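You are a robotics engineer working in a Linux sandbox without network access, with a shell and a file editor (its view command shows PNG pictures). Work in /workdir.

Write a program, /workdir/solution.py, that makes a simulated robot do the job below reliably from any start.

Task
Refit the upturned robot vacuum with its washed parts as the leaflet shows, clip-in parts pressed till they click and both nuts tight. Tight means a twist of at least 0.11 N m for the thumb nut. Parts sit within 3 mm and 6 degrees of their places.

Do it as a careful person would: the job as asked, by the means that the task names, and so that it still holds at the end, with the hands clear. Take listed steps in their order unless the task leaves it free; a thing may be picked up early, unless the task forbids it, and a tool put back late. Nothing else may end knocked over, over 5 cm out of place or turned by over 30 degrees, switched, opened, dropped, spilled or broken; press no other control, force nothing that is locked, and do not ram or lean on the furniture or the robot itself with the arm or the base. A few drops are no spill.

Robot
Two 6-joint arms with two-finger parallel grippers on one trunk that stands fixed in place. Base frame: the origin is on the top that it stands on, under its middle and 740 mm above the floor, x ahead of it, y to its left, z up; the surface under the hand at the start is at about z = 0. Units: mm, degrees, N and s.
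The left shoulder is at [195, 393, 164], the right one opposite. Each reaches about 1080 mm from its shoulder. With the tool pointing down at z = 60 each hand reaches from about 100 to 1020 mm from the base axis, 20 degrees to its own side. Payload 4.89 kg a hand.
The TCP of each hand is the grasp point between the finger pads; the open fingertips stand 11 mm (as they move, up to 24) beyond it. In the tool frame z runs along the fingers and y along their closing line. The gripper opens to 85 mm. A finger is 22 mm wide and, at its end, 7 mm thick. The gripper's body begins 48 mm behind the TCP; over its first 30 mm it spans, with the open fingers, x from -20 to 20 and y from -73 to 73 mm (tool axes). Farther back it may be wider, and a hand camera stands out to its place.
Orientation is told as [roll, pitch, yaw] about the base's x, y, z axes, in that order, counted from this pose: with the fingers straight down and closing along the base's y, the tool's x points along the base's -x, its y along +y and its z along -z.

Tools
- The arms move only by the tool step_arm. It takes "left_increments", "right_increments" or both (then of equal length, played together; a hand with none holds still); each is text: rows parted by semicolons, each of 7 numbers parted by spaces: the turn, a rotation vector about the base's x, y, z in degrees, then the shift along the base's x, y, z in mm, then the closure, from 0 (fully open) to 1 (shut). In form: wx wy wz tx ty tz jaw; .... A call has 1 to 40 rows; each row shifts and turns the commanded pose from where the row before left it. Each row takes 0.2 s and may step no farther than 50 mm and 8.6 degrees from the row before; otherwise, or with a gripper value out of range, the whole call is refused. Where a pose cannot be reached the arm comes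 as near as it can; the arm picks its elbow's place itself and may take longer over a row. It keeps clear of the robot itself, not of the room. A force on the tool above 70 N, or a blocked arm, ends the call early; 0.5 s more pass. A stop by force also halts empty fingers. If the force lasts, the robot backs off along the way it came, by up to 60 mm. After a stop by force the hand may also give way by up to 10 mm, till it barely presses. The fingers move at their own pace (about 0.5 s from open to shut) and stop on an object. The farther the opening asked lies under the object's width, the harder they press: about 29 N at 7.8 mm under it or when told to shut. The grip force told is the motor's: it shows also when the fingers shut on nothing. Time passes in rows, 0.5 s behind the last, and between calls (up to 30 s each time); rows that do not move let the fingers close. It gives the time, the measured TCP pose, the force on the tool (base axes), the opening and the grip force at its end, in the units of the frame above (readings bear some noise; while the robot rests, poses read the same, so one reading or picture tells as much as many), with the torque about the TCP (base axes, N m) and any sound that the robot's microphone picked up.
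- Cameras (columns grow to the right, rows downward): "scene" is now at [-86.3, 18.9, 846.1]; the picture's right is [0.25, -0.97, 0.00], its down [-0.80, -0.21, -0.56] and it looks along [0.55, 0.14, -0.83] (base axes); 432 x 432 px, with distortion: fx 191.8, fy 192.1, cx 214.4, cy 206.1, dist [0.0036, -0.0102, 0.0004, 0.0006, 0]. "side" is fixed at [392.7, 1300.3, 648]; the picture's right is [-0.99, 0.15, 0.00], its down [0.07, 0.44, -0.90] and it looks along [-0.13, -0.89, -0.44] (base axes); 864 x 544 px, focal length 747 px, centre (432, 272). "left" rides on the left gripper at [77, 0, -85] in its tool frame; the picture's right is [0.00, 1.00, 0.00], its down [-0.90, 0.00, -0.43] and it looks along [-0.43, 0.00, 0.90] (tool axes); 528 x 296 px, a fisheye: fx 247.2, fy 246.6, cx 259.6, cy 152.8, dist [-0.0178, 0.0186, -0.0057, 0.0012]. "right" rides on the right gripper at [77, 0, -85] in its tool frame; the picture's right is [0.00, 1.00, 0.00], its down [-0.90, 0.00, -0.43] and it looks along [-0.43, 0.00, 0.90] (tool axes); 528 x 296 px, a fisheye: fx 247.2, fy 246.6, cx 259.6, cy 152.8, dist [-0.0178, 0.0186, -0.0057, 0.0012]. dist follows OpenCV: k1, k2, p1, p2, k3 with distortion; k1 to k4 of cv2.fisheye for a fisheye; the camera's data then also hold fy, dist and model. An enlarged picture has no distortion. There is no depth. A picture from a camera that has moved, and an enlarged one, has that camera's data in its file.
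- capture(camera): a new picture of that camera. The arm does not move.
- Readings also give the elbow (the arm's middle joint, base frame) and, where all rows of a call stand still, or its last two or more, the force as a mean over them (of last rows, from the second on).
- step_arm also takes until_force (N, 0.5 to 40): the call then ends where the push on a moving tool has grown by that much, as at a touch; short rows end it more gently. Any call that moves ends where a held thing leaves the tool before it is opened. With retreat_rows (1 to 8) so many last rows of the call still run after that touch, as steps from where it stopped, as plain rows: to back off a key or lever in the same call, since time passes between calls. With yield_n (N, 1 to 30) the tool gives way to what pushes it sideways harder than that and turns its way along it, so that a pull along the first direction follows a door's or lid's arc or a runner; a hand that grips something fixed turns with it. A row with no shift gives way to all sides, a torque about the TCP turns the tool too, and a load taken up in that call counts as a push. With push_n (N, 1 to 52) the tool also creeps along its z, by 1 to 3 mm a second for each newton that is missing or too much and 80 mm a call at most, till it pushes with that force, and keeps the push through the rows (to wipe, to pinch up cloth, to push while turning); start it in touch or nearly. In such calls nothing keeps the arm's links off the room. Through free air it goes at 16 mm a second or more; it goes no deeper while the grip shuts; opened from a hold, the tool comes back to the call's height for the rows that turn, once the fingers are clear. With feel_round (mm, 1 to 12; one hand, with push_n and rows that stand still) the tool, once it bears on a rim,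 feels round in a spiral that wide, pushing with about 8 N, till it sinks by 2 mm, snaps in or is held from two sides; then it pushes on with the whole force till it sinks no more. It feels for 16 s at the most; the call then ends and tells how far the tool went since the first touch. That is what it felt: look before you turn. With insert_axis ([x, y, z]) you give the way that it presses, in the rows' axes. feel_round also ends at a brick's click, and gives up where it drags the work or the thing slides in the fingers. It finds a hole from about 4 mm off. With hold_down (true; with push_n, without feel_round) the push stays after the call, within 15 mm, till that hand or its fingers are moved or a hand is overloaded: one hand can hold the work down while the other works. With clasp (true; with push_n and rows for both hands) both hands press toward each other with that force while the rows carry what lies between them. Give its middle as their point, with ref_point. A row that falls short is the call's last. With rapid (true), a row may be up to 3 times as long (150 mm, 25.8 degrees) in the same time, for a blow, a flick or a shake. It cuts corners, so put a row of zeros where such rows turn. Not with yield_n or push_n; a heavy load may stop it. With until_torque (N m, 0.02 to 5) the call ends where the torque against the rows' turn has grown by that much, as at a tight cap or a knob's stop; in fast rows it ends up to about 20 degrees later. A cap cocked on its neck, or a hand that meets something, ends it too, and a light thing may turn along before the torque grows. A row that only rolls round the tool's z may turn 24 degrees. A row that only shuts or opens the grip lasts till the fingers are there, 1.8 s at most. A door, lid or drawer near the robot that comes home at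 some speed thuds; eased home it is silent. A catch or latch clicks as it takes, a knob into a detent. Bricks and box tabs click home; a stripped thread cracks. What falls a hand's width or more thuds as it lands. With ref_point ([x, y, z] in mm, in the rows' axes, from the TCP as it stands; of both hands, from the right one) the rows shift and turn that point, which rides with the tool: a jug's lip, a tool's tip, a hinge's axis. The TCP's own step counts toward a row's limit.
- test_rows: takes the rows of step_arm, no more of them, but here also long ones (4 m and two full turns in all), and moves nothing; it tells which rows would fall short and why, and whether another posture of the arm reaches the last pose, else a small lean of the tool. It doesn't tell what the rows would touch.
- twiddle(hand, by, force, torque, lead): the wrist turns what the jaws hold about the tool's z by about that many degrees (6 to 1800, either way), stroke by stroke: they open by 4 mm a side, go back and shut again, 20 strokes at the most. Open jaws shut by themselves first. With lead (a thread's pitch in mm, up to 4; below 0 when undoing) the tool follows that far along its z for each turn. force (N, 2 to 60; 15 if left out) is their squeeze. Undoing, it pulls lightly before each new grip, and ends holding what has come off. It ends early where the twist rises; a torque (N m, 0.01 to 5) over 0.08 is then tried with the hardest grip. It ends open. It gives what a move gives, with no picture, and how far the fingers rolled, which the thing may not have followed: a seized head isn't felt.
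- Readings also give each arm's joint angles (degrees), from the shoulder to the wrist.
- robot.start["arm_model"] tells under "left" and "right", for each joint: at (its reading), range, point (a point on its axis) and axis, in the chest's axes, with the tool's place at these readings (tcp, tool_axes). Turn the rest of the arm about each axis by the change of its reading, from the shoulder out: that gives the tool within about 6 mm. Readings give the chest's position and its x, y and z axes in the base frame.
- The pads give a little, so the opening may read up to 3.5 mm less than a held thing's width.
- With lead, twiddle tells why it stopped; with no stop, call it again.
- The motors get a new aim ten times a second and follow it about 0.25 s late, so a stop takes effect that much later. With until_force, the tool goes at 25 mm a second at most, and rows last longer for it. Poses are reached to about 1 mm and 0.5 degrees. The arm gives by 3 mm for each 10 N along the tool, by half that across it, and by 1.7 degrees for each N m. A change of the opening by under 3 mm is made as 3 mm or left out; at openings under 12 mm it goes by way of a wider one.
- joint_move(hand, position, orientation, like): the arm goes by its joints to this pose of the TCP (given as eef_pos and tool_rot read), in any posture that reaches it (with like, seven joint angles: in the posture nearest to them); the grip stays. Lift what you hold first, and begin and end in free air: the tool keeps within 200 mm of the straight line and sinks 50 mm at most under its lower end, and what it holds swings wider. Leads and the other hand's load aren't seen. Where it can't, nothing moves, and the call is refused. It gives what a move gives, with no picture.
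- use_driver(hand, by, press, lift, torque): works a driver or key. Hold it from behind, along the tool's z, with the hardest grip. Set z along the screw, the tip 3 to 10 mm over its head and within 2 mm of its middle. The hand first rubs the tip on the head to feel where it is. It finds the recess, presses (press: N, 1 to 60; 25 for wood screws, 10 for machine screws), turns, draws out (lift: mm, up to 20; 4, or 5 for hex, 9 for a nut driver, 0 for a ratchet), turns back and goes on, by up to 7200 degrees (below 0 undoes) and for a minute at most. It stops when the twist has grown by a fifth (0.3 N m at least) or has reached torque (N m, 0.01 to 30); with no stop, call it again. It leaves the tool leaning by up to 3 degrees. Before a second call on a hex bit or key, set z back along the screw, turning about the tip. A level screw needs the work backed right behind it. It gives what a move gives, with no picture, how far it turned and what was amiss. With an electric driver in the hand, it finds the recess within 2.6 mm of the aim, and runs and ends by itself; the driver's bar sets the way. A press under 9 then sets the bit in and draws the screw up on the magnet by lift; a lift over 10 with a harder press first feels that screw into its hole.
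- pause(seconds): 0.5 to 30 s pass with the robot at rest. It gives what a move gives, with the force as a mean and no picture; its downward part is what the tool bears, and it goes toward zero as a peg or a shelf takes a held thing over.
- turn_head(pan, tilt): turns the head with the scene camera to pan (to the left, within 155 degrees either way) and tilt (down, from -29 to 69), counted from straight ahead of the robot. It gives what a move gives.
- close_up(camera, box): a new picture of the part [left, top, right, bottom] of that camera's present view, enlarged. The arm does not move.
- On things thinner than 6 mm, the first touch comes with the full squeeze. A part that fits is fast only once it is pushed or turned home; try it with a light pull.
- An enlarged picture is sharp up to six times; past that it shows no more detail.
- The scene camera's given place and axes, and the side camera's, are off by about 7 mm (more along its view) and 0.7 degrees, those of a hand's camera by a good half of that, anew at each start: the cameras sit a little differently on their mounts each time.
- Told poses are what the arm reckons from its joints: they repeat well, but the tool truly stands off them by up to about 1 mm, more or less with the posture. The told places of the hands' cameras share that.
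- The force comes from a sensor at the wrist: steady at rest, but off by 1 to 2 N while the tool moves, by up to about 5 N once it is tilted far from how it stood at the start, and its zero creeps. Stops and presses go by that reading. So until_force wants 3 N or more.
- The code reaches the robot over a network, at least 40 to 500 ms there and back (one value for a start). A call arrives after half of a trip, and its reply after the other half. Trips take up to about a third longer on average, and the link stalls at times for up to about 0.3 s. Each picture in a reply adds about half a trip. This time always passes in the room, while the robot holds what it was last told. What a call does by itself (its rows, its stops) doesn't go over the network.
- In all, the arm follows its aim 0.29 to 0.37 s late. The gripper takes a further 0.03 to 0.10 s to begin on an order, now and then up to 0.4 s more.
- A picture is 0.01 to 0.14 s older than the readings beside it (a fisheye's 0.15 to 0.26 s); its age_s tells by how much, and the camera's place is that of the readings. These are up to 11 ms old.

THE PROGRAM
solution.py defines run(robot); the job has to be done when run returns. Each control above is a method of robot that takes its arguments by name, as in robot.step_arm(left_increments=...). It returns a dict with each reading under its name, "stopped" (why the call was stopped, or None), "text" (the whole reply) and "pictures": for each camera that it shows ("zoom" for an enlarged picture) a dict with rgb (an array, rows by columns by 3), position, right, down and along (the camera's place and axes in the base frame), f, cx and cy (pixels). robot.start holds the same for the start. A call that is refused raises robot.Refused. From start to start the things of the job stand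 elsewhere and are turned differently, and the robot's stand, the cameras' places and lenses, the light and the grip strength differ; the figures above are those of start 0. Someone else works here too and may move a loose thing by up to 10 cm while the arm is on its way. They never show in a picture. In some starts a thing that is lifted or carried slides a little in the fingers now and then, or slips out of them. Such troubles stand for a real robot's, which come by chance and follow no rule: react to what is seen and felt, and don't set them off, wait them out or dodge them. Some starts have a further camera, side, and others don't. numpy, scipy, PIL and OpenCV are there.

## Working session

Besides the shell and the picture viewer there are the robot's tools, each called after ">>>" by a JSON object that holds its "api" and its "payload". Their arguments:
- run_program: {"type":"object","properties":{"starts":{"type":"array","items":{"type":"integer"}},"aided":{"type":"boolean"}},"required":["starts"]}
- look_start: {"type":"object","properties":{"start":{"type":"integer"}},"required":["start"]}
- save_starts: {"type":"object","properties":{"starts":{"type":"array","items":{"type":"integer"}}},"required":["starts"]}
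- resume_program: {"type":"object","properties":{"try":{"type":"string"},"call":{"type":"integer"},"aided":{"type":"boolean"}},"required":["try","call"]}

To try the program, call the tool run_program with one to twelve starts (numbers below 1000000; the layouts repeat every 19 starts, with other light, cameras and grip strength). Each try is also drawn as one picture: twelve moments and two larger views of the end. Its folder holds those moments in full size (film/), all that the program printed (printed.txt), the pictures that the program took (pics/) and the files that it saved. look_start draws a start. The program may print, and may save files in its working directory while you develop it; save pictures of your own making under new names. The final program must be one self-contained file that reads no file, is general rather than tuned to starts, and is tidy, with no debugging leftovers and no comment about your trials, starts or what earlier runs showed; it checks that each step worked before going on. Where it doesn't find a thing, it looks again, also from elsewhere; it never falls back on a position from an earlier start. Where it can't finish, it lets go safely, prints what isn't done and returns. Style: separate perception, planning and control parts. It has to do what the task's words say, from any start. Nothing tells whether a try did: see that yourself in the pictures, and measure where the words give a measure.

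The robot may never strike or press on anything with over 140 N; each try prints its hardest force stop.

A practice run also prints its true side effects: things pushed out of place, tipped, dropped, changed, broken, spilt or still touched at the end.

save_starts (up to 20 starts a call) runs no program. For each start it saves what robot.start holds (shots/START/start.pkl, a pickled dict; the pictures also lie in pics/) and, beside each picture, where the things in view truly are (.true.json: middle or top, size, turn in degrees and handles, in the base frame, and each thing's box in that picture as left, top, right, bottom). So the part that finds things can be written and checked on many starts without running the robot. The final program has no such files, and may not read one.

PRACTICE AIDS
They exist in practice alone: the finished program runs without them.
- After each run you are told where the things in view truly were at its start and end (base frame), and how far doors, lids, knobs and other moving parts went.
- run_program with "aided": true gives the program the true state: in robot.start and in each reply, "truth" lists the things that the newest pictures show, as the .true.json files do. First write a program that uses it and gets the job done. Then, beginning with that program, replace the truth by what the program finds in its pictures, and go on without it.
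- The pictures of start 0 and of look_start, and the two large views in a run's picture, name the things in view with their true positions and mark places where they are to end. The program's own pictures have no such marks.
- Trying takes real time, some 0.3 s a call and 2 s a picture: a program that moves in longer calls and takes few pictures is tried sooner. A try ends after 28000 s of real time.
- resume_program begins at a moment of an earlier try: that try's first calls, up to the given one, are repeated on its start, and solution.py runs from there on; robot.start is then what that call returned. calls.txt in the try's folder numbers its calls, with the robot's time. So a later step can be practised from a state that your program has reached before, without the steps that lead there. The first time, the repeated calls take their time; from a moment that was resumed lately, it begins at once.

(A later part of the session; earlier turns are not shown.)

View /workdir/m.png

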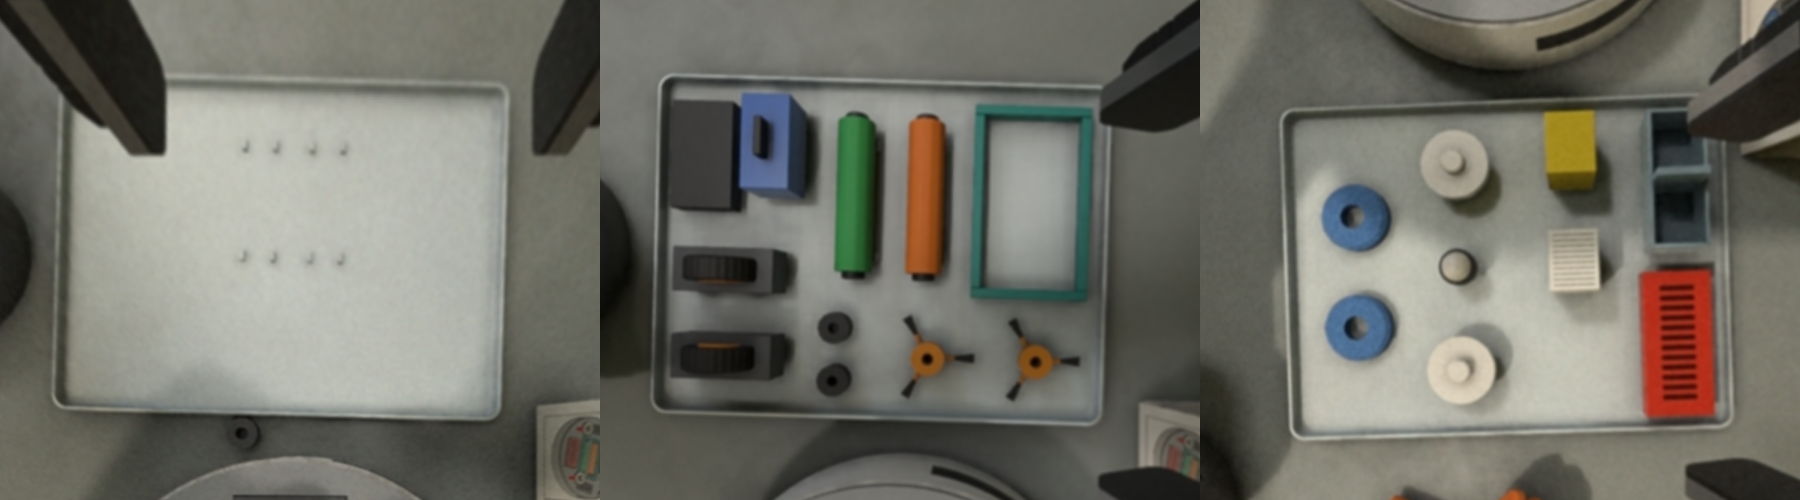

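```bash
cd /workdir && wc -l src/*.py && cat src/10_geometry.py src/20_models.py
```

```text
  230 src/10_geometry.py
  212 src/20_models.py
  299 src/30_perception.py
  186 src/40_planning.py
  218 src/50_control.py
  205 src/55_scout.py
  359 src/60_job.py
 1709 total
"""Refits the upturned robot vacuum with its washed parts, in the leaflet's order.

Units are mm, degrees and N. Poses are 4 x 4 matrices. The vacuum's frame stands on the table
under its middle, with x toward the castor; a part's frame is under its middle, turned as fitted.
"""
import re
from dataclasses import dataclass
from functools import cached_property
from itertools import product
from operator import itemgetter

import cv2
import numpy as np
from scipy.spatial.transform import Rotation

# ======================================================================================
# Geometry
# ======================================================================================

X, Y, Z = np.eye(3)


def unit(v):
    return v / np.maximum(np.linalg.norm(v, axis=-1, keepdims=True), 1e-12)


def twist(six):
    """The pose given by a shift and a rotation vector."""
    pose = np.eye(4)
    pose[:3, :3] = cv2.Rodrigues(np.radians(np.asarray(six[3:], float)))[0]
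    pose[:3, 3] = six[:3]
    return pose


def shift(x=0.0, y=0.0, z=0.0):
    return twist([x, y, z, 0, 0, 0])


def spin(axis, degrees):
    return twist([0, 0, 0, *(axis * degrees)])


def invert(pose):
    return np.linalg.inv(pose)


def carry(pose, points):
    return points @ pose[:3, :3].T + pose[:3, 3]


def difference(a, b):
    """Shift and rotation vector, in the common frame's axes, that lead from pose a to pose b."""
    turn = Rotation.from_matrix(b[:3, :3] @ a[:3, :3].T).as_rotvec(degrees=True)
    return np.r_[b[:3, 3] - a[:3, 3], turn]


def stepped(pose, six):
    """The pose shifted, and turned about its own origin, in the common frame's axes."""
    result = twist([0, 0, 0, *six[3:]]) @ pose
    result[:3, 3] = pose[:3, 3] + six[:3]
    return result


def raised(pose, height):
    return shift(z=height) @ pose


def heading(pose):
    return np.degrees(np.arctan2(pose[1, 0], pose[0, 0]))


def tilt(pose):
    return np.degrees(np.arccos(np.clip(pose[2, 2], -1, 1)))


def wrap(angle, period=360):
    return (angle + period / 2) % period - period / 2


def level(pose):
    return shift(*pose[:3, 3]) @ spin(Z, heading(pose))


class Shape:
    """Boxes, drums and balls, with points on the edges that show in a picture."""

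    def __init__(self):
        self.edges, self.boxes, self.drums, self.balls, self.spots = [], [], [], [], []

    def _edge(self, points, tangent, face1, face2, rounding, weight):
        ones = np.ones((len(points), 1))
        self.edges.append(np.hstack([points, ones * tangent, ones * face1, ones * face2,
                                     ones * rounding, ones * weight]))

    def line(self, a, b, face1, face2, rounding=0.0, weight=1.0):
        a, b = np.array(a, float), np.array(b, float)
        count = int(np.clip(np.linalg.norm(b - a) / 3, 4, 20))
        along = (np.arange(count)[:, None] + 1) / (count + 1)
        self._edge(a + along * (b - a), unit(b - a), face1, face2, rounding, weight)
        return self

    def rim(self, x, y, z, size_x, size_y):
        """The upper edge of a rectangular pocket."""
        a, b = size_x / 2, size_y / 2
        for k in (1, -1):
            self.line([x + k * a, y - b, z], [x + k * a, y + b, z], Z, -k * X)
            self.line([x - a, y + k * b, z], [x + a, y + k * b, z], Z, -k * Y)
        return self

    def circle(self, centre, axis, radius, up=1, out=1, weight=1.0):
        u = unit(np.cross(axis, [0.3, 0.5, 0.8]))
        angles = np.linspace(0, 2 * np.pi, int(np.clip(2.5 * radius, 16, 160)), endpoint=False)[:, None]
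        radial = np.cos(angles) * u + np.sin(angles) * np.cross(axis, u)
        self._edge(centre + radius * radial, np.cross(axis, radial), axis * up, radial * out, 0, weight)
        return self

    def block(self, low, high):
        """A box that hides things but has no edges of its own."""
        low, high = np.array(low, float), np.array(high, float)
        self.boxes.append((np.minimum(low, high), np.maximum(low, high)))
        return self

    def box(self, x, y, size_x, size_y, bottom, top, rounding=0.8, foot=0.4):
        centre, half = np.array([x, y, (bottom + top) / 2]), np.array([size_x, size_y, top - bottom]) / 2
        self.block(centre - half, centre + half)
        core = np.diag(half - rounding)
        for i, j, k in ((0, 1, 2), (1, 2, 0), (2, 0, 1)):
            for a, b in ((1, 1), (1, -1), (-1, 1), (-1, -1)):
                offset = a * core[j] + b * core[k]
                weight = foot if offset[2] < 0 else 1.0
                if weight:
                    self.line(centre + offset - core[i], centre + offset + core[i],
                              a * np.eye(3)[j], b * np.eye(3)[k], rounding, weight)
        return self

    def drum(self, centre, axis, radius, start, end, weights=(0.4, 1.0), side=1.0):
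        centre = np.array(centre, float)
        self.drums.append((centre, axis, radius, start, end, side))
        for place, up, weight in zip((start, end), (-1, 1), weights):
            if weight:
                self.circle(centre + place * axis, axis, radius, up, 1, weight)
        return self

    def ball(self, centre, radius):
        self.balls.append((np.array(centre, float), radius))
        return self

    def paint(self, colour, points):
        """Notes points at which the shape shows a colour."""
        self.spots.append((colour, np.array(points, float)))
        return self

    def add(self, other, offset, above, weight):
        """Joins another shape to this one; only its edges above a height are kept."""
        edges = np.vstack(other.edges)
        edges[:, :3] += offset
        edges[:, 13] *= weight
        self.edges.append(edges[edges[:, 2] > above])
        self.boxes += [(low + offset, high + offset) for low, high in other.boxes]
        self.drums += [(centre + offset, *rest, weight * side) for centre, *rest, side in other.drums]
        self.balls += [(centre + offset, radius) for centre, radius in other.balls]
        return self

    @property
    def radius(self):
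        return np.linalg.norm(np.vstack(self.edges)[:, :2], axis=1).max()

    def footing(self, pose):
        """The point under the middle of the shape in this pose, level with its lowest point."""
        points = carry(pose, np.vstack([np.vstack(self.edges)[:, :3], np.zeros(3)]))
        return np.r_[(points.min(0) + points.max(0))[:2] / 2, points[:, 2].min()]

    def resting(self, pose):
        """The pose shifted till the shape rests on the origin."""
        return shift(*-self.footing(pose)) @ pose

    def hides(self, points, eye, margin=-0.35):
        """Which points lie behind the shape, grown by the margin, as seen from the eye."""
        ray, hidden = eye - points, np.zeros(len(points), bool)
        with np.errstate(all="ignore"):
            for low, high in self.boxes:
                a, b = (low - margin - points) / ray, (high + margin - points) / ray
                enter, leave = np.minimum(a, b).max(1), np.maximum(a, b).min(1)
                hidden |= (leave > enter) & (leave > 0) & (enter < 1)
            for centre, axis, radius, start, end, _ in self.drums:
                height, rise = (points - centre) @ axis, ray @ axis
                p, d = points - centre - np.outer(height, axis), ray - np.outer(rise, axis)
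                dd, pd = (d * d).sum(1), (p * d).sum(1)
                root = np.sqrt(pd ** 2 - dd * ((p * p).sum(1) - (radius + margin) ** 2))
                a, b = (start - margin - height) / rise, (end + margin - height) / rise
                enter = np.maximum((-pd - root) / dd, np.minimum(a, b))
                leave = np.minimum((-pd + root) / dd, np.maximum(a, b))
                hidden |= (leave > enter) & (leave > 0) & (enter < 1)
            for centre, radius in self.balls:
                p = points - centre
                dd, pd = (ray * ray).sum(1), (p * ray).sum(1)
                hidden |= np.sqrt(pd ** 2 - dd * ((p * p).sum(1) - (radius + margin) ** 2)) > pd
        return hidden

    def outline(self, eye):
        """Points, tangents and weights of the edges and silhouettes seen from the eye."""
        edges = np.vstack(self.edges)
        core, tangent, face1, face2 = (edges[:, i:i + 3] for i in (0, 3, 6, 9))
        sight, corner = unit(eye - core), unit(face1 + face2)
        facing1, facing2 = (sight * face1).sum(1), (sight * face2).sum(1)
        across = unit(np.cross(tangent, sight))
        across *= np.sign((across * corner).sum(1))[:, None]
        crease = (facing1 > 0) & (facing2 > 0)
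        points = [core + edges[:, 12:13] * np.where(crease[:, None], corner, across)]
        tangents = [tangent]
        weights = [edges[:, 13] * np.where(crease, 0.6, 1.0) * (np.maximum(facing1, facing2) > 0.1)]
        for centre, axis, radius, start, end, weight in self.drums:
            toward = eye - centre - ((eye - centre) @ axis) * axis
            cosine, toward = radius / max(np.linalg.norm(toward), 1e-6), unit(toward)
            count = int(np.clip((end - start) / 2, 3, 24))
            along = np.linspace(start, end, count + 2)[1:-1, None] * axis
            for side in (1, -1) if cosine < 0.6 else ():
                radial = cosine * toward + side * np.sqrt(1 - cosine ** 2) * np.cross(axis, toward)
                points.append(centre + radius * radial + along)
                tangents.append(np.tile(axis, (count, 1)))
                weights.append(np.full(count, weight))
        for centre, radius in self.balls:
            cosine, toward = radius / np.linalg.norm(eye - centre), unit(eye - centre)
            ring = Shape().circle(centre + radius * cosine * toward, toward, radius * np.sqrt(1 - cosine ** 2))
            points.append(ring.edges[0][:, :3])
            tangents.append(ring.edges[0][:, 3:6])
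            weights.append(ring.edges[0][:, 13])
        points, tangents, weights = np.vstack(points), np.vstack(tangents), np.concatenate(weights)
        seen = (weights > 0) & ~self.hides(points, eye)
        return points[seen], tangents[seen], weights[seen]
# ======================================================================================
# The vacuum, its parts and the leaflet's order
# ======================================================================================

TRAY, TOP, LEDGE = 4.3, 66.0, 62.0      # heights of a tray's floor, the vacuum's underside and its ledges
ORIGIN = (0, 0, 0)

# Colours as logarithms against the grey of the bench: brightness, red over green, blue over green.
BLACK, DARK, WHITE, PALE = (-0.92, 0.03, 0.01), (-0.78, 0.02, 0.03), (0.15, 0.07, 0.0), (0.25, 0.05, -0.05)
BLUE, NAVY, TEAL = (-0.1, -0.12, 0.4), (-0.45, -0.5, 0.42), (-0.6, -0.9, -0.05)
GREEN, YELLOW, ORANGE = (-0.4, -0.7, -0.55), (-0.35, 0.12, -1.2), (-0.35, 0.6, -0.8)
RED, SLATE, SHADED_SLATE = (-0.65, 1.2, -0.3), (-0.05, -0.1, 0.08), (-0.8, -0.13, 0.11)


def grid(xs, ys, z):
    return [(x, y, z) for x in xs for y in ys]


def wreath(radius, z, count=8):
    angles = np.linspace(0, 2 * np.pi, count, endpoint=False)
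    return np.c_[radius * np.cos(angles), radius * np.sin(angles), np.full(count, z)]


def vacuum_shape():
    shape = Shape().circle(TOP * Z, Z, 151.9, weight=0.4)
    shape.rim(-94, 0, TOP, 55.4, 115.4).rim(-94, 0, LEDGE, 45.4, 105.4)
    shape.rim(78, 0, TOP, 49.4, 85.4).rim(78, 0, LEDGE, 37.4, 71.4)
    shape.rim(0, 0, TOP, 93.4, 153.4).rim(127, 0, TOP, 11, 11)
    for k in (1, -1):
        shape.rim(21 * k, 0, LEDGE, 30.2, 129.4).rim(0, 112 * k, TOP, 77.4, 35.4)
        shape.rim(-79, 97 * k, TOP, 11, 11).rim(122.2, 35 * k, TOP + 0.3, 11.7, 18)
        shape.drum((89, 89 * k, 0), Z, 4, TOP, 91, (0.4, 0))
    return shape


def battery_shape():
    shape = Shape().box(0, 0, 36, 70, 0, 35.5).box(0, 0, 6, 28, 34.5, 48, foot=0)
    return shape.paint(BLUE, grid((-12, 12), (-28, -20, 20, 28), 35.5))


def cover_shape():
    return Shape().box(0, 0, 48, 84, 0, 16).paint(DARK, grid((-18, 0, 18), (-35, -18, 0, 18, 35), 16))


def roller_shape(colour):
    shape = Shape().drum((0, 0, 14.2), Y, 14.15, -58, 58, (0.7, 0.7)).drum((0, 0, 14.2), Y, 7.7, -64, 64, (0.7, 0.7))
    return shape.paint(colour, grid((-5, 5), (-46, -23, 0, 23, 46), 26))


def guard_shape():
    shape = Shape()
    for k in (1, -1):
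        shape.box(42 * k, 0, 8, 152, 0, 13.5).box(0, 72 * k, 92, 8, 0, 13.5)
    return shape.paint(TEAL, grid((-42, 42), (-55, -20, 20, 55), 13.5) + grid((-25, 25), (-72, 72), 13.5))


def drive_shape():
    shape = Shape().box(0, 0, 76, 34, 0, 27.3)
    shape.drum((0, 0, 25.2), Y, 26.3, -7, 7, (0.3, 0.3), 0.3).drum((0, 0, 25.2), Y, 16, -9.1, 9.1, (1, 1), 0)
    return shape.paint(DARK, grid((-32, 32), (-12, 0, 12), 27.3) + [(0, 0, 51)])


def cup_shape():
    shape = Shape().box(0, 0, 44, 104, 0, 36.8).rim(0, 0, 36.8, 38.4, 98.4)
    shape.box(0, 0, 38, 6, 35.4, 53.6, foot=0).paint(SLATE, grid((-12, 0, 12), (0,), 53.6))
    return shape.paint(SHADED_SLATE, grid((-10, 10), (-40, -20, 20, 40), 36.8))


def filter_shape(colour, size=(36, 44)):
    return Shape().box(0, 0, *size, 0, 48.5).paint(colour, grid((-12, 0, 12), (-19.5, 19.5), 48.5))


def lid_shape():
    return Shape().box(0, 0, 54, 114, 0, 19.5).paint(RED, grid((-22, 22), (-48, -16, 16, 48), 19.5))


def castor_shape():
    shape = Shape().drum(ORIGIN, Z, 14, 16.2, 27, (0.7, 0.7)).ball((0, 0, 29.2), 10.8)
    return shape.paint(WHITE, wreath(4, 39.6)).paint(BLACK, wreath(12.7, 27))


def brush_shape():
    shape = Shape().drum(ORIGIN, Z, 13, 0, 14.5).circle(14.5 * Z, Z, 4.7, out=-1)
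    for angle in (0, 120, 240):
        arm = spin(Z, angle)
        for k in (1, -1):
            shape.line(*carry(arm, np.array([[22, 2 * k, 3], [36, 4 * k, 3]])), Z, Z)
        shape.paint(BLACK, carry(arm, np.array([[28, 0, 3], [33, 0, 3]])))
    return shape.paint(ORANGE, wreath(9, 14.5))


def nut_shape():
    shape = Shape().drum(ORIGIN, Z, 12.55, 0, 12, (0.7, 1)).circle(12 * Z, Z, 4.4, out=-1, weight=0.7)
    return shape.paint(BLACK, np.vstack([wreath(8, 12), wreath(1, 12, 3)]))


def disc_shape():
    shape = Shape().drum(ORIGIN, Z, 26, 17.25, 25.25, (0.7, 1)).drum(ORIGIN, Z, 9, 25.25, 31.7, (0.3, 0.3), 0.3)
    return shape.paint(WHITE, wreath(20, 25.25))


def pad_shape():
    shape = Shape().drum(ORIGIN, Z, 27, 4, 8.5, (1, 1)).drum(ORIGIN, Z, 24, 0, 11.6, (0, 0.3), 0)
    return shape.circle(11.6 * Z, Z, 9.8, out=-1).paint(NAVY, wreath(18, 12))


def hand_shape(opening):
    """The fingers, in the tool's frame."""
    shape, half, tip = Shape(), opening / 2, fingertip(opening)
    for k in (1, -1):
        shape.block((-11, k * half, tip - 38), (11, k * (half + 7), tip))
        shape.block((-11, k * (half + 5), tip - 38), (11, k * (half + 14), tip - 9))
        shape.block((-14, k * (half + 5), -50), (14, k * (half + 26), tip - 30))
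        shape.block((-20, 0, -80), (20, k * 73, tip - 52))
    return shape


def fingertip(opening):
    """How far the fingertips stand beyond the TCP."""
    return np.interp(opening, (0, 10, 25, 40, 55, 70, 85), (24.1, 24.3, 23.8, 22.7, 20.1, 16.5, 11.0))


@dataclass(frozen=True)
class Touch:
    """Where the fingertips go on a part."""
    tip: tuple          # in the part's frame
    turn: float         # of the closing line, from the part's y
    width: float        # between the pads


@dataclass(frozen=True, eq=False)
class Kind:
    name: str
    shape: Shape
    period: float           # the turn that brings the part onto itself; 0 if it is round
    grip: Touch
    push: Touch             # to press it home after letting go
    guided: float           # within this height over its seat the part is in its guide
    entry: float = TOP      # height of its foot when it meets its guide
    floor: float = TOP      # the fingertips stay above this
    clips: bool = False
    soft: bool = False
    leans: tuple = (0, 15, 30)
    turns: tuple = (0, 90, -90)     # of a round part's grip at its seat
    clamps: tuple = ()              # grips on it once it has fallen over
    proof: float = 0.45             # the quality at which a fit in a close view is believed
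    slant: float = 0                # the tool may lean this far at the seat of a part that cannot be stood up

    def squeezed(self, touch, width):
        """Its shape between pads that stand this far apart."""
        return filter_shape(YELLOW, (width, 44) if touch.turn else (36, width)) if self.soft else self.shape

    @property
    def falls(self):
        """Turns by which it may lean on something or lie on its side."""
        most = dict.fromkeys((0, 90) if self.period else (0,), 30) | {touch.turn: 180 for touch in self.clamps}
        return [spin(X if turn else Y, angle) for turn in most for angle in range(15, most[turn] + 1, 15)]


BATTERY = Kind("battery pack", battery_shape(), 180, Touch((0, 0, 37), 90, 6), Touch((0, 0, 35.5), 90, 14),
               guided=28, floor=55, clamps=(Touch((0, 0, 20), 0, 70),))
COVER = Kind("battery cover", cover_shape(), 180, Touch((0, 0, 5), 90, 48), Touch((0, 0, 16), 0, 20),
             guided=4.5, clips=True, proof=0.62)
GREEN_ROLLER, ORANGE_ROLLER = (
    Kind(name, roller_shape(colour), 180, Touch((0, 0, 9), 90, 28), Touch((0, 0, 28.3), 0, 30),
         guided=6.4, entry=LEDGE, floor=LEDGE)
    for name, colour in (("green roller", GREEN), ("orange roller", ORANGE)))
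GUARD = Kind("roller guard", guard_shape(), 180, Touch((0, 72, 4), 0, 8), Touch((0, 0, 13.5), 90, 77),
             guided=2.5, clips=True)
DRIVE = Kind("drive module", drive_shape(), 180, Touch((0, 0, 28.8), 0, 18), Touch((0, 0, 27.3), 0, 22),
             guided=22, clips=True, clamps=(Touch((0, 0, 17), 90, 76),))
CUP = Kind("dust cup", cup_shape(), 180, Touch((0, 0, 38.3), 0, 6), Touch((0, 0, 53.6), 0, 0),
           guided=28, floor=55, clamps=(Touch((0, 0, 51), 0, 6),))
PLEATED, FOAM = (
    Kind(name, filter_shape(colour), 180, Touch((0, 0, 29), 90, 36), Touch((0, 0, 48.5), 0, 8),
         guided=24, entry=77.5, soft=soft, clamps=(Touch((0, 0, 26), 90, 36), Touch((0, 0, 26), 0, 44)))
    for name, colour, soft in (("pleated filter", PALE, False), ("foam filter", YELLOW, True)))
LID = Kind("dust lid", lid_shape(), 180, Touch((0, 0, 5), 90, 54), Touch((0, 0, 19.5), 90, 32),
           guided=6, clips=True)
CASTOR = Kind("castor", castor_shape(), 0, Touch((0, 0, 18.4), 0, 28), Touch((0, 0, 40), 0, 0),
              guided=10, clips=True, leans=(0,), clamps=(Touch((0, 0, 24), 0, 28),), slant=105)
BRUSH = Kind("side brush", brush_shape(), 120, Touch((0, 0, 6.5), 0, 26), Touch((0, 0, 14.5), 0, 12),
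             guided=18, entry=92, leans=(0,))
NUT = Kind("thumb nut", nut_shape(), 0, Touch((0, 0, 2.5), 0, 25), Touch((0, 0, 12), 0, 10),
           guided=10, entry=92, leans=(0,), clamps=(Touch((0, 0, 9), 0, 25),))
DISC = Kind("mop disc", disc_shape(), 0, Touch((0, 0, 26.3), 0, 18), Touch((0, 0, 25.25), 0, 24),
            guided=10, clips=True, leans=(0,), clamps=(Touch((0, 0, 25.5), 0, 52),), slant=45)
PAD = Kind("mop pad", pad_shape(), 0, Touch((0, 0, 2), 0, 54), Touch((0, 0, 11.6), 90, 28),
           guided=3, entry=82, leans=(0,), turns=(90, -90))

LEAFLET = (     # each part with its seat in the vacuum's frame
    (BATTERY, (78, 0, 24)),
    (COVER, (78, 0, LEDGE)),
    (GREEN_ROLLER, (-21, 0, 48.5)),
    (ORANGE_ROLLER, (21, 0, 48.5)),
    (GUARD, (0, 0, LEDGE)),
    (DRIVE, (0, -112, 39.4)),
    (DRIVE, (0, 112, 39.4)),
    (CUP, (-94, 0, 24)),
    (PLEATED, (-94, -26, 27)),
    (FOAM, (-94, 26, 27)),
    (LID, (-94, 0, LEDGE)),
    (CASTOR, (127, 0, 49.6)),
    (BRUSH, (89, -89, TOP)),
    (BRUSH, (89, 89, TOP)),
    (NUT, (89, -89, 80.5)),
    (NUT, (89, 89, 80.5)),
    (DISC, (-79, -97, 48.75)),
    (DISC, (-79, 97, 48.75)),
    (PAD, (-79, -97, 74)),
    (PAD, (-79, 97, 74)),
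)
```

```bash
cd /workdir && cat src/30_perception.py
```

```text
# ======================================================================================
# Perception
# ======================================================================================

DIRECTIONS = 8      # edge directions told apart in a search
RESTING = np.array([20, 20, 0.6, 0.2, 0.2, 10])     # how far a resting thing may be from a first guess
LEANING = np.array([20, 20, 4, 6, 6, 10])           # the same for one that has fallen over
FINE = (2, 1.2, 0.8, 0.8)       # how far edges are looked for, step by step, round a good guess


def camera_pose(picture):
    pose = np.eye(4)
    u, _, vt = np.linalg.svd(np.array([picture["right"], picture["down"], picture["along"]]).T)
    pose[:3, :3], pose[:3, 3] = u @ vt, picture["position"]
    return pose


@dataclass
class Fit:
    pose: np.ndarray
    support: float      # share of the outline in view that shows as edges
    amount: float       # number of outline points that do
    colour: float = 1.0
    exposed: float = 1.0    # share of the outline that is in view

    @property
    def quality(self):
        return self.support * np.sqrt(self.colour * self.exposed) * min(1.0, self.amount / 20)

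    @property
    def merit(self):
        """Ranks fits of one thing that lie in different ways; the likelier ways count for more."""
        odds = np.interp(tilt(self.pose), (2, 4, 100, 130), (1.18, 1, 1, 0.9))
        return odds * self.support * (self.colour * self.amount) ** 0.2


NOTHING = Fit(np.eye(4), 0, 0)


class View:
    """An enlarged picture from a hand's camera."""

    def __init__(self, picture, mount, distance, blockers):
        self.told = camera_pose(picture)
        self.camera = self.told @ twist(mount)
        self.focal, self.centre = picture["f"], np.array([picture["cx"], picture["cy"]]) - 0.5
        self.image = cv2.GaussianBlur(picture["rgb"].astype(np.float32), (0, 0), 0.8)
        self.size = np.array(self.image.shape[1::-1])
        self.scale = self.focal / distance
        self.blockers = list(blockers)      # shapes, with their poses, that stand before the camera
        self._likeness = {}

    @property
    def eye(self):
        return self.camera[:3, 3]

    def pixels(self, points):
        """Where points given in the camera's frame show."""
        return points[..., :2] / np.maximum(points[..., 2:], 1.0) * self.focal + self.centre

    def inside(self, pixels, margin=5):
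        return ((pixels > margin) & (pixels < self.size - 1 - margin)).all(-1)

    def free(self, points):
        """Which points of the room are in the picture and not behind a blocker."""
        seen = self.inside(self.pixels(carry(invert(self.camera), points)))
        for shape, pose in self.blockers:
            back = invert(pose)
            seen &= ~shape.hides(carry(back, points), carry(back, self.eye), 1.2)
        return seen

    def outline(self, shape, pose):
        points, tangents, weights = shape.outline(carry(invert(pose), self.eye))
        seen = self.free(carry(pose, points))
        return points[seen], tangents[seen], weights[seen]

    def normals(self, points, tangents):
        """Directions in the picture across edges that are given in the camera's frame."""
        return unit(self.pixels(points + 0.1 * tangents) - self.pixels(points))[:, ::-1] * [1, -1]

    def edges_near(self, pixels, normals, reach):
        """The likeliest edge within reach across each pixel, and its contrast."""
        steps = np.arange(-np.ceil(reach) - 1, np.ceil(reach) + 1.1, 0.5)
        across = pixels[:, None] + normals[:, None] * steps[:, None]
        profile = 0
        for along in (-3, -1.5, 0, 1.5, 3):
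            at = (across + along * normals[:, None, ::-1] * [1, -1]).astype(np.float32)
            profile = profile + cv2.remap(self.image, at[..., 0], at[..., 1], cv2.INTER_LINEAR,
                                          borderMode=cv2.BORDER_REPLICATE) / 5
        slope = np.linalg.norm(profile[:, 2:] - profile[:, :-2], axis=2)
        before, here, after = slope[:, :-2], slope[:, 1:-1], slope[:, 2:]
        contrast = here / (profile[:, 2:-2].mean(2) + 25) * ((here > before) & (here >= after))
        best = (np.sqrt(contrast) * np.exp(-0.5 * (steps[2:-2] / (0.6 * reach)) ** 2)).argmax(1)
        at = np.arange(len(best)), best
        between = 0.25 * (before[at] - after[at]) / np.minimum(before[at] - 2 * here[at] + after[at], -1e-6)
        return pixels + normals * (steps[2:-2][best] + np.clip(between, -0.5, 0.5))[:, None], contrast[at]

    @cached_property
    def ridges(self):
        """For each direction, how surely an edge runs close by."""
        light = self.image.mean(2, keepdims=True) + 25
        du, dv = (cv2.Sobel(self.image, cv2.CV_32F, a, 1 - a) / (8 * light) for a in (1, 0))
        field = cv2.GaussianBlur(np.dstack([(du * du - dv * dv).sum(2), (2 * du * dv).sum(2)]), (0, 0), 0.8)
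        power = np.linalg.norm(field, axis=2) + 1e-9
        strength = power / (power + 0.03 ** 2) * (power / cv2.dilate(power, np.ones((3, 3)))) ** 4
        width = 2 * int(round(1.2 * self.scale)) + 1
        kernel = cv2.getStructuringElement(cv2.MORPH_ELLIPSE, (width, width))
        layers = []
        for angle in np.arange(DIRECTIONS) * 2 * np.pi / DIRECTIONS:
            agreement = np.maximum(field @ np.float32([np.cos(angle), np.sin(angle)]) / power, 0) ** 3
            layers.append(cv2.GaussianBlur(cv2.dilate(strength * agreement, kernel), (0, 0), 0.6 * self.scale))
        return np.array(layers)

    @cached_property
    def tone(self):
        """Brightness, red over green and blue over green, all against the picture's grey."""
        logs = np.log(cv2.GaussianBlur(self.image, (0, 0), 1.0) + 8)
        sample = logs[::4, ::4].reshape(-1, 3)
        logs -= np.median(sample[sample.min(1) >= np.percentile(sample.min(1), 45)], axis=0)
        return np.dstack([logs.mean(2), logs[..., 0] - logs[..., 1], logs[..., 2] - logs[..., 1]])

    def likeness(self, colour):
        if colour not in self._likeness:
            leeway = 0.1 + 0.3 * np.hypot(*colour[1:])
            gap = (self.tone - colour) / (0.4, leeway, leeway)
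            self._likeness[colour] = np.exp(-0.5 * (gap ** 2).sum(2))
        return self._likeness[colour]

    def sample(self, layers, which, points, offsets):
        """Values of the layers where the points show after each offset; all in the camera's frame."""
        x, y, z = (np.float32(points[:, i]) + np.float32(offsets[:, i, None]) for i in range(3))
        z = np.float32(self.focal) / np.maximum(z, 1)
        u = np.clip(x * z + np.float32(self.centre[0] + 0.5), 0, self.size[0] - 1).astype(np.int32)
        v = np.clip(y * z + np.float32(self.centre[1] + 0.5), 0, self.size[1] - 1).astype(np.int32)
        return layers.ravel()[(which * self.size[1] + v) * self.size[0] + u]

    def colour_match(self, shape, pose, offsets=np.zeros((1, 3))):
        """How well the shape's colours show at the pose, shifted by each offset."""
        back, values = invert(self.camera), []
        for colour, spots in shape.spots:
            points = carry(pose, spots)
            if len(offsets) == 1:
                points = points[self.free(points)]
            values.append(self.sample(self.likeness(colour), 0, carry(back, points), offsets @ back[:3, :3].T))
        values = np.hstack(values + [np.full((len(offsets), 1), 0.8)])
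        return values.mean(1)

    def match(self, shape, pose, offsets, masked=False):
        """How well the shape shows at the pose, shifted by each offset."""
        points, tangents, weights = (self.outline(shape, pose) if masked
                                     else shape.outline(carry(invert(pose), self.eye)))
        if len(points) < 8:
            return np.zeros(len(offsets))
        some = np.linspace(0, len(points) - 1, min(len(points), 80)).astype(int)
        back = invert(self.camera)
        seen = back @ pose
        points, weights = carry(seen, points[some]), weights[some]
        normals = self.normals(points, tangents[some] @ seen[:3, :3].T)
        which = np.round(np.arctan2(normals[:, 1], normals[:, 0]) * DIRECTIONS / np.pi).astype(int) % DIRECTIONS
        edges = self.sample(self.ridges, which, points, offsets @ back[:3, :3].T) @ weights / weights.sum()
        return edges * np.sqrt(self.colour_match(shape, pose, offsets))


class Trace:
    """A shape's outline, paired with the edges found near it in one view."""

    def __init__(self, view, shape, pose, reach):
        self.view = view
        self.points, tangents, self.weights = view.outline(shape, pose)
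        self.count = self.weights.sum()
        if not len(self.points):
            self.found = self.normals = np.zeros((0, 2))
            self.scale = 1.0
            return
        seen = invert(view.camera) @ pose
        points = carry(seen, self.points)
        self.scale = view.focal / np.median(points[:, 2])
        self.normals = view.normals(points, tangents @ seen[:3, :3].T)
        self.found, contrast = view.edges_near(view.pixels(points), self.normals, max(2.0, reach * self.scale))
        self.weights = self.weights * np.clip((contrast - 0.015) / 0.03, 0, 1)

    def misfit(self, seen):
        """Distances in mm from the outline to its edges, for a pose in the camera's frame."""
        return ((self.view.pixels(carry(seen, self.points)) - self.found) * self.normals).sum(1) / self.scale

    def fit(self, pose):
        close = np.abs(self.misfit(invert(self.view.camera) @ pose)) < 0.35 + 0.6 / self.scale
        amount = (self.weights * close).sum()
        return Fit(pose, amount / max(self.count, 1e-6), amount)


def adjust(traces, seen_from, values, spreads, reach):
    """One robust least-squares step; seen_from(values) gives each trace's pose in its camera's frame."""
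    def misfit(v):
        return np.concatenate([trace.misfit(pose) for trace, pose in zip(traces, seen_from(v))])

    start = misfit(values)
    slopes = np.array([(misfit(values + 1e-3 * e) - start) / 1e-3 for e in np.eye(len(values))]).T
    trust = np.concatenate([trace.weights for trace in traces]) / 0.4 ** 2
    step = np.zeros(len(values))
    for _ in range(4):
        weights = trust / (1 + ((start + slopes @ step) / max(0.15, 0.25 * reach)) ** 2)
        step = -np.linalg.solve(slopes.T @ (slopes * weights[:, None]) + np.diag(1 / spreads ** 2),
                                slopes.T @ (weights * start) + values / spreads ** 2)
    return values + step


def refine(view, shape, guess, spreads=RESTING, frame=None, reaches=(3, 2, 1.2, 0.8), start=None):
    """Fits the shape's pose to the picture's edges. The spreads count in the axes of the frame."""
    frame = shift(*guess[:3, 3]) if frame is None else frame
    rest, back = invert(frame) @ guess, invert(view.camera)
    values = np.zeros(6) if start is None else difference(np.eye(4), invert(frame) @ start @ invert(rest))
    for reach in reaches:
        trace = Trace(view, shape, frame @ twist(values) @ rest, reach)
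        values = adjust([trace], lambda v: [back @ frame @ twist(v) @ rest], values, spreads, reach)
    fit = trace.fit(frame @ twist(values) @ rest)
    fit.colour = view.colour_match(shape, fit.pose)[0]
    fit.exposed = trace.count / max(shape.outline(carry(invert(fit.pose), view.eye))[2].sum(), trace.count, 1)
    return fit


def fit_seated(view, shape, pose, turns):
    """Fits a shape whose place is known closely, beginning with each of these turns."""
    fits = [refine(view, shape, pose @ spin(Z, turn), np.array([1.5, 1.5, 0.3, 0.3, 0.3, 3]), reaches=FINE)
            for turn in turns]
    return max(fits, key=lambda fit: fit.quality)


def peaks(found, count, apart, pose_of=lambda item: item):
    """The best of the scored items, no two closer than the given distance."""
    best = []
    for _, item in sorted(found, key=lambda pair: -pair[0]):
        if all(np.linalg.norm(pose_of(item)[:3, 3] - pose_of(other)[:3, 3]) > apart for other in best):
            best.append(item)
            if len(best) == count:
                break
    return best


def search(view, shape, period, centre, span, count=5, yaw=0.0, fallen=None):
    """Fits of a shape that rests on the level of the centre, within the span round it; best first.

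    It stands upright, unless the turn by which it has fallen over is given.
    """
    pitch, tile = 2.5, 80
    rest, spreads = (np.eye(4), RESTING) if fallen is None else (shape.resting(fallen), LEANING)
    steps = np.arange(-tile / 2, tile / 2, pitch)
    offsets = np.array(grid(steps, steps, 0))
    turns = yaw + np.linspace(0, period, int(np.radians(period) * shape.radius / 3.5) + 1, endpoint=False)
    tiles = np.arange(-np.ceil(span / tile - 0.5), np.ceil(span / tile - 0.5) + 1) * tile
    found = []
    for middle in centre + np.array(grid(tiles, tiles, 0)):
        pixels = view.pixels(carry(invert(view.camera), middle + offsets))
        some = offsets[view.inside(pixels) & (np.abs(middle + offsets - centre).max(1) <= span)]
        for turn in turns if len(some) > 1 else ():
            pose = shift(*middle) @ spin(Z, turn) @ rest
            scores = view.match(shape, pose, some)
            found += [(scores[i], shift(*some[i]) @ pose) for i in np.argsort(-scores)[:3 if period else 60]]
    fits = [refine(view, shape, pose, spreads) for pose in peaks(found, 12, 6)]
    return peaks([(fit.quality, fit) for fit in fits], count, 18, lambda fit: fit.pose)


def calibrate(views, poses, shape):
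    """A camera's error on its mount, from views of the vacuum and its pose in each of them."""
    told, vacuum = [view.told for view in views], raised(level(poses[0]), -poses[0][2, 3])
    spreads = np.r_[[5, 5, 5, 0.6, 0.6, 0.6], [20, 20, 0.5, 0.05, 0.05, 5],
                    np.tile([0.4, 0.4, 0.4, 0.08, 0.08, 0.08], len(views))]

    def seen_from(v):
        return [invert(stepped(camera @ twist(v[:6]), v[12 + 6 * i:18 + 6 * i])) @ stepped(vacuum, v[6:12])
                for i, camera in enumerate(told)]

    traces = [Trace(view, shape, pose, 0.8) for view, pose in zip(views, poses)]
    values = np.zeros(len(spreads))
    for reach in (40, 10, 3, 1, 0.6, 0.6):
        values = adjust(traces, seen_from, values, spreads, reach)
    strays = np.abs(values[12:]).reshape(-1, 6)[:, :3].max()
    return values[:6], level(stepped(vacuum, values[6:12])), strays


def fit_slid(view, shape, expected, pinch):
    """Fits a part that may have slid down between the pads; pinch is the tool's frame at the fingertips."""
    fits = [refine(view, shape, raised(expected, -slide), np.array([0.3, 0.5, leeway, 0.3, 0.3, 0.5]), pinch, FINE[1:])
            for slide, leeway in [(0, 0.3)] + [(slide, 1.2) for slide in np.arange(3, 16, 1.5)]]
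    best = max(fits, key=lambda fit: fit.support)
    return best if best.support > fits[0].support + 0.07 else fits[0]


def fit_swung(view, shape, expected, pinch):
    """Fits a part that has slid and swung. Of two poses that look alike, the nearer one is taken."""
    offsets = np.array([(x, 0, z) for x in np.arange(-14, 15, 1.5) for z in np.arange(-4, 20, 1.5)]) @ pinch[:3, :3].T
    found = []
    for turn in range(-60, 61, 3):
        pose = pinch @ spin(Y, turn) @ invert(pinch) @ expected
        scores = view.match(shape, pose, offsets, masked=True)
        found.append((scores.max(), shift(*offsets[scores.argmax()]) @ pose))
    fits = [refine(view, shape, expected, np.array([8, 0.6, 8, 0.8, 15, 0.8]), pinch, FINE, start)
            for start in [expected] + peaks(found, 6, 1.0)]
    return max(fits, key=lambda fit: fit.support - 0.003 * np.abs(difference(expected, fit.pose)).max())
```

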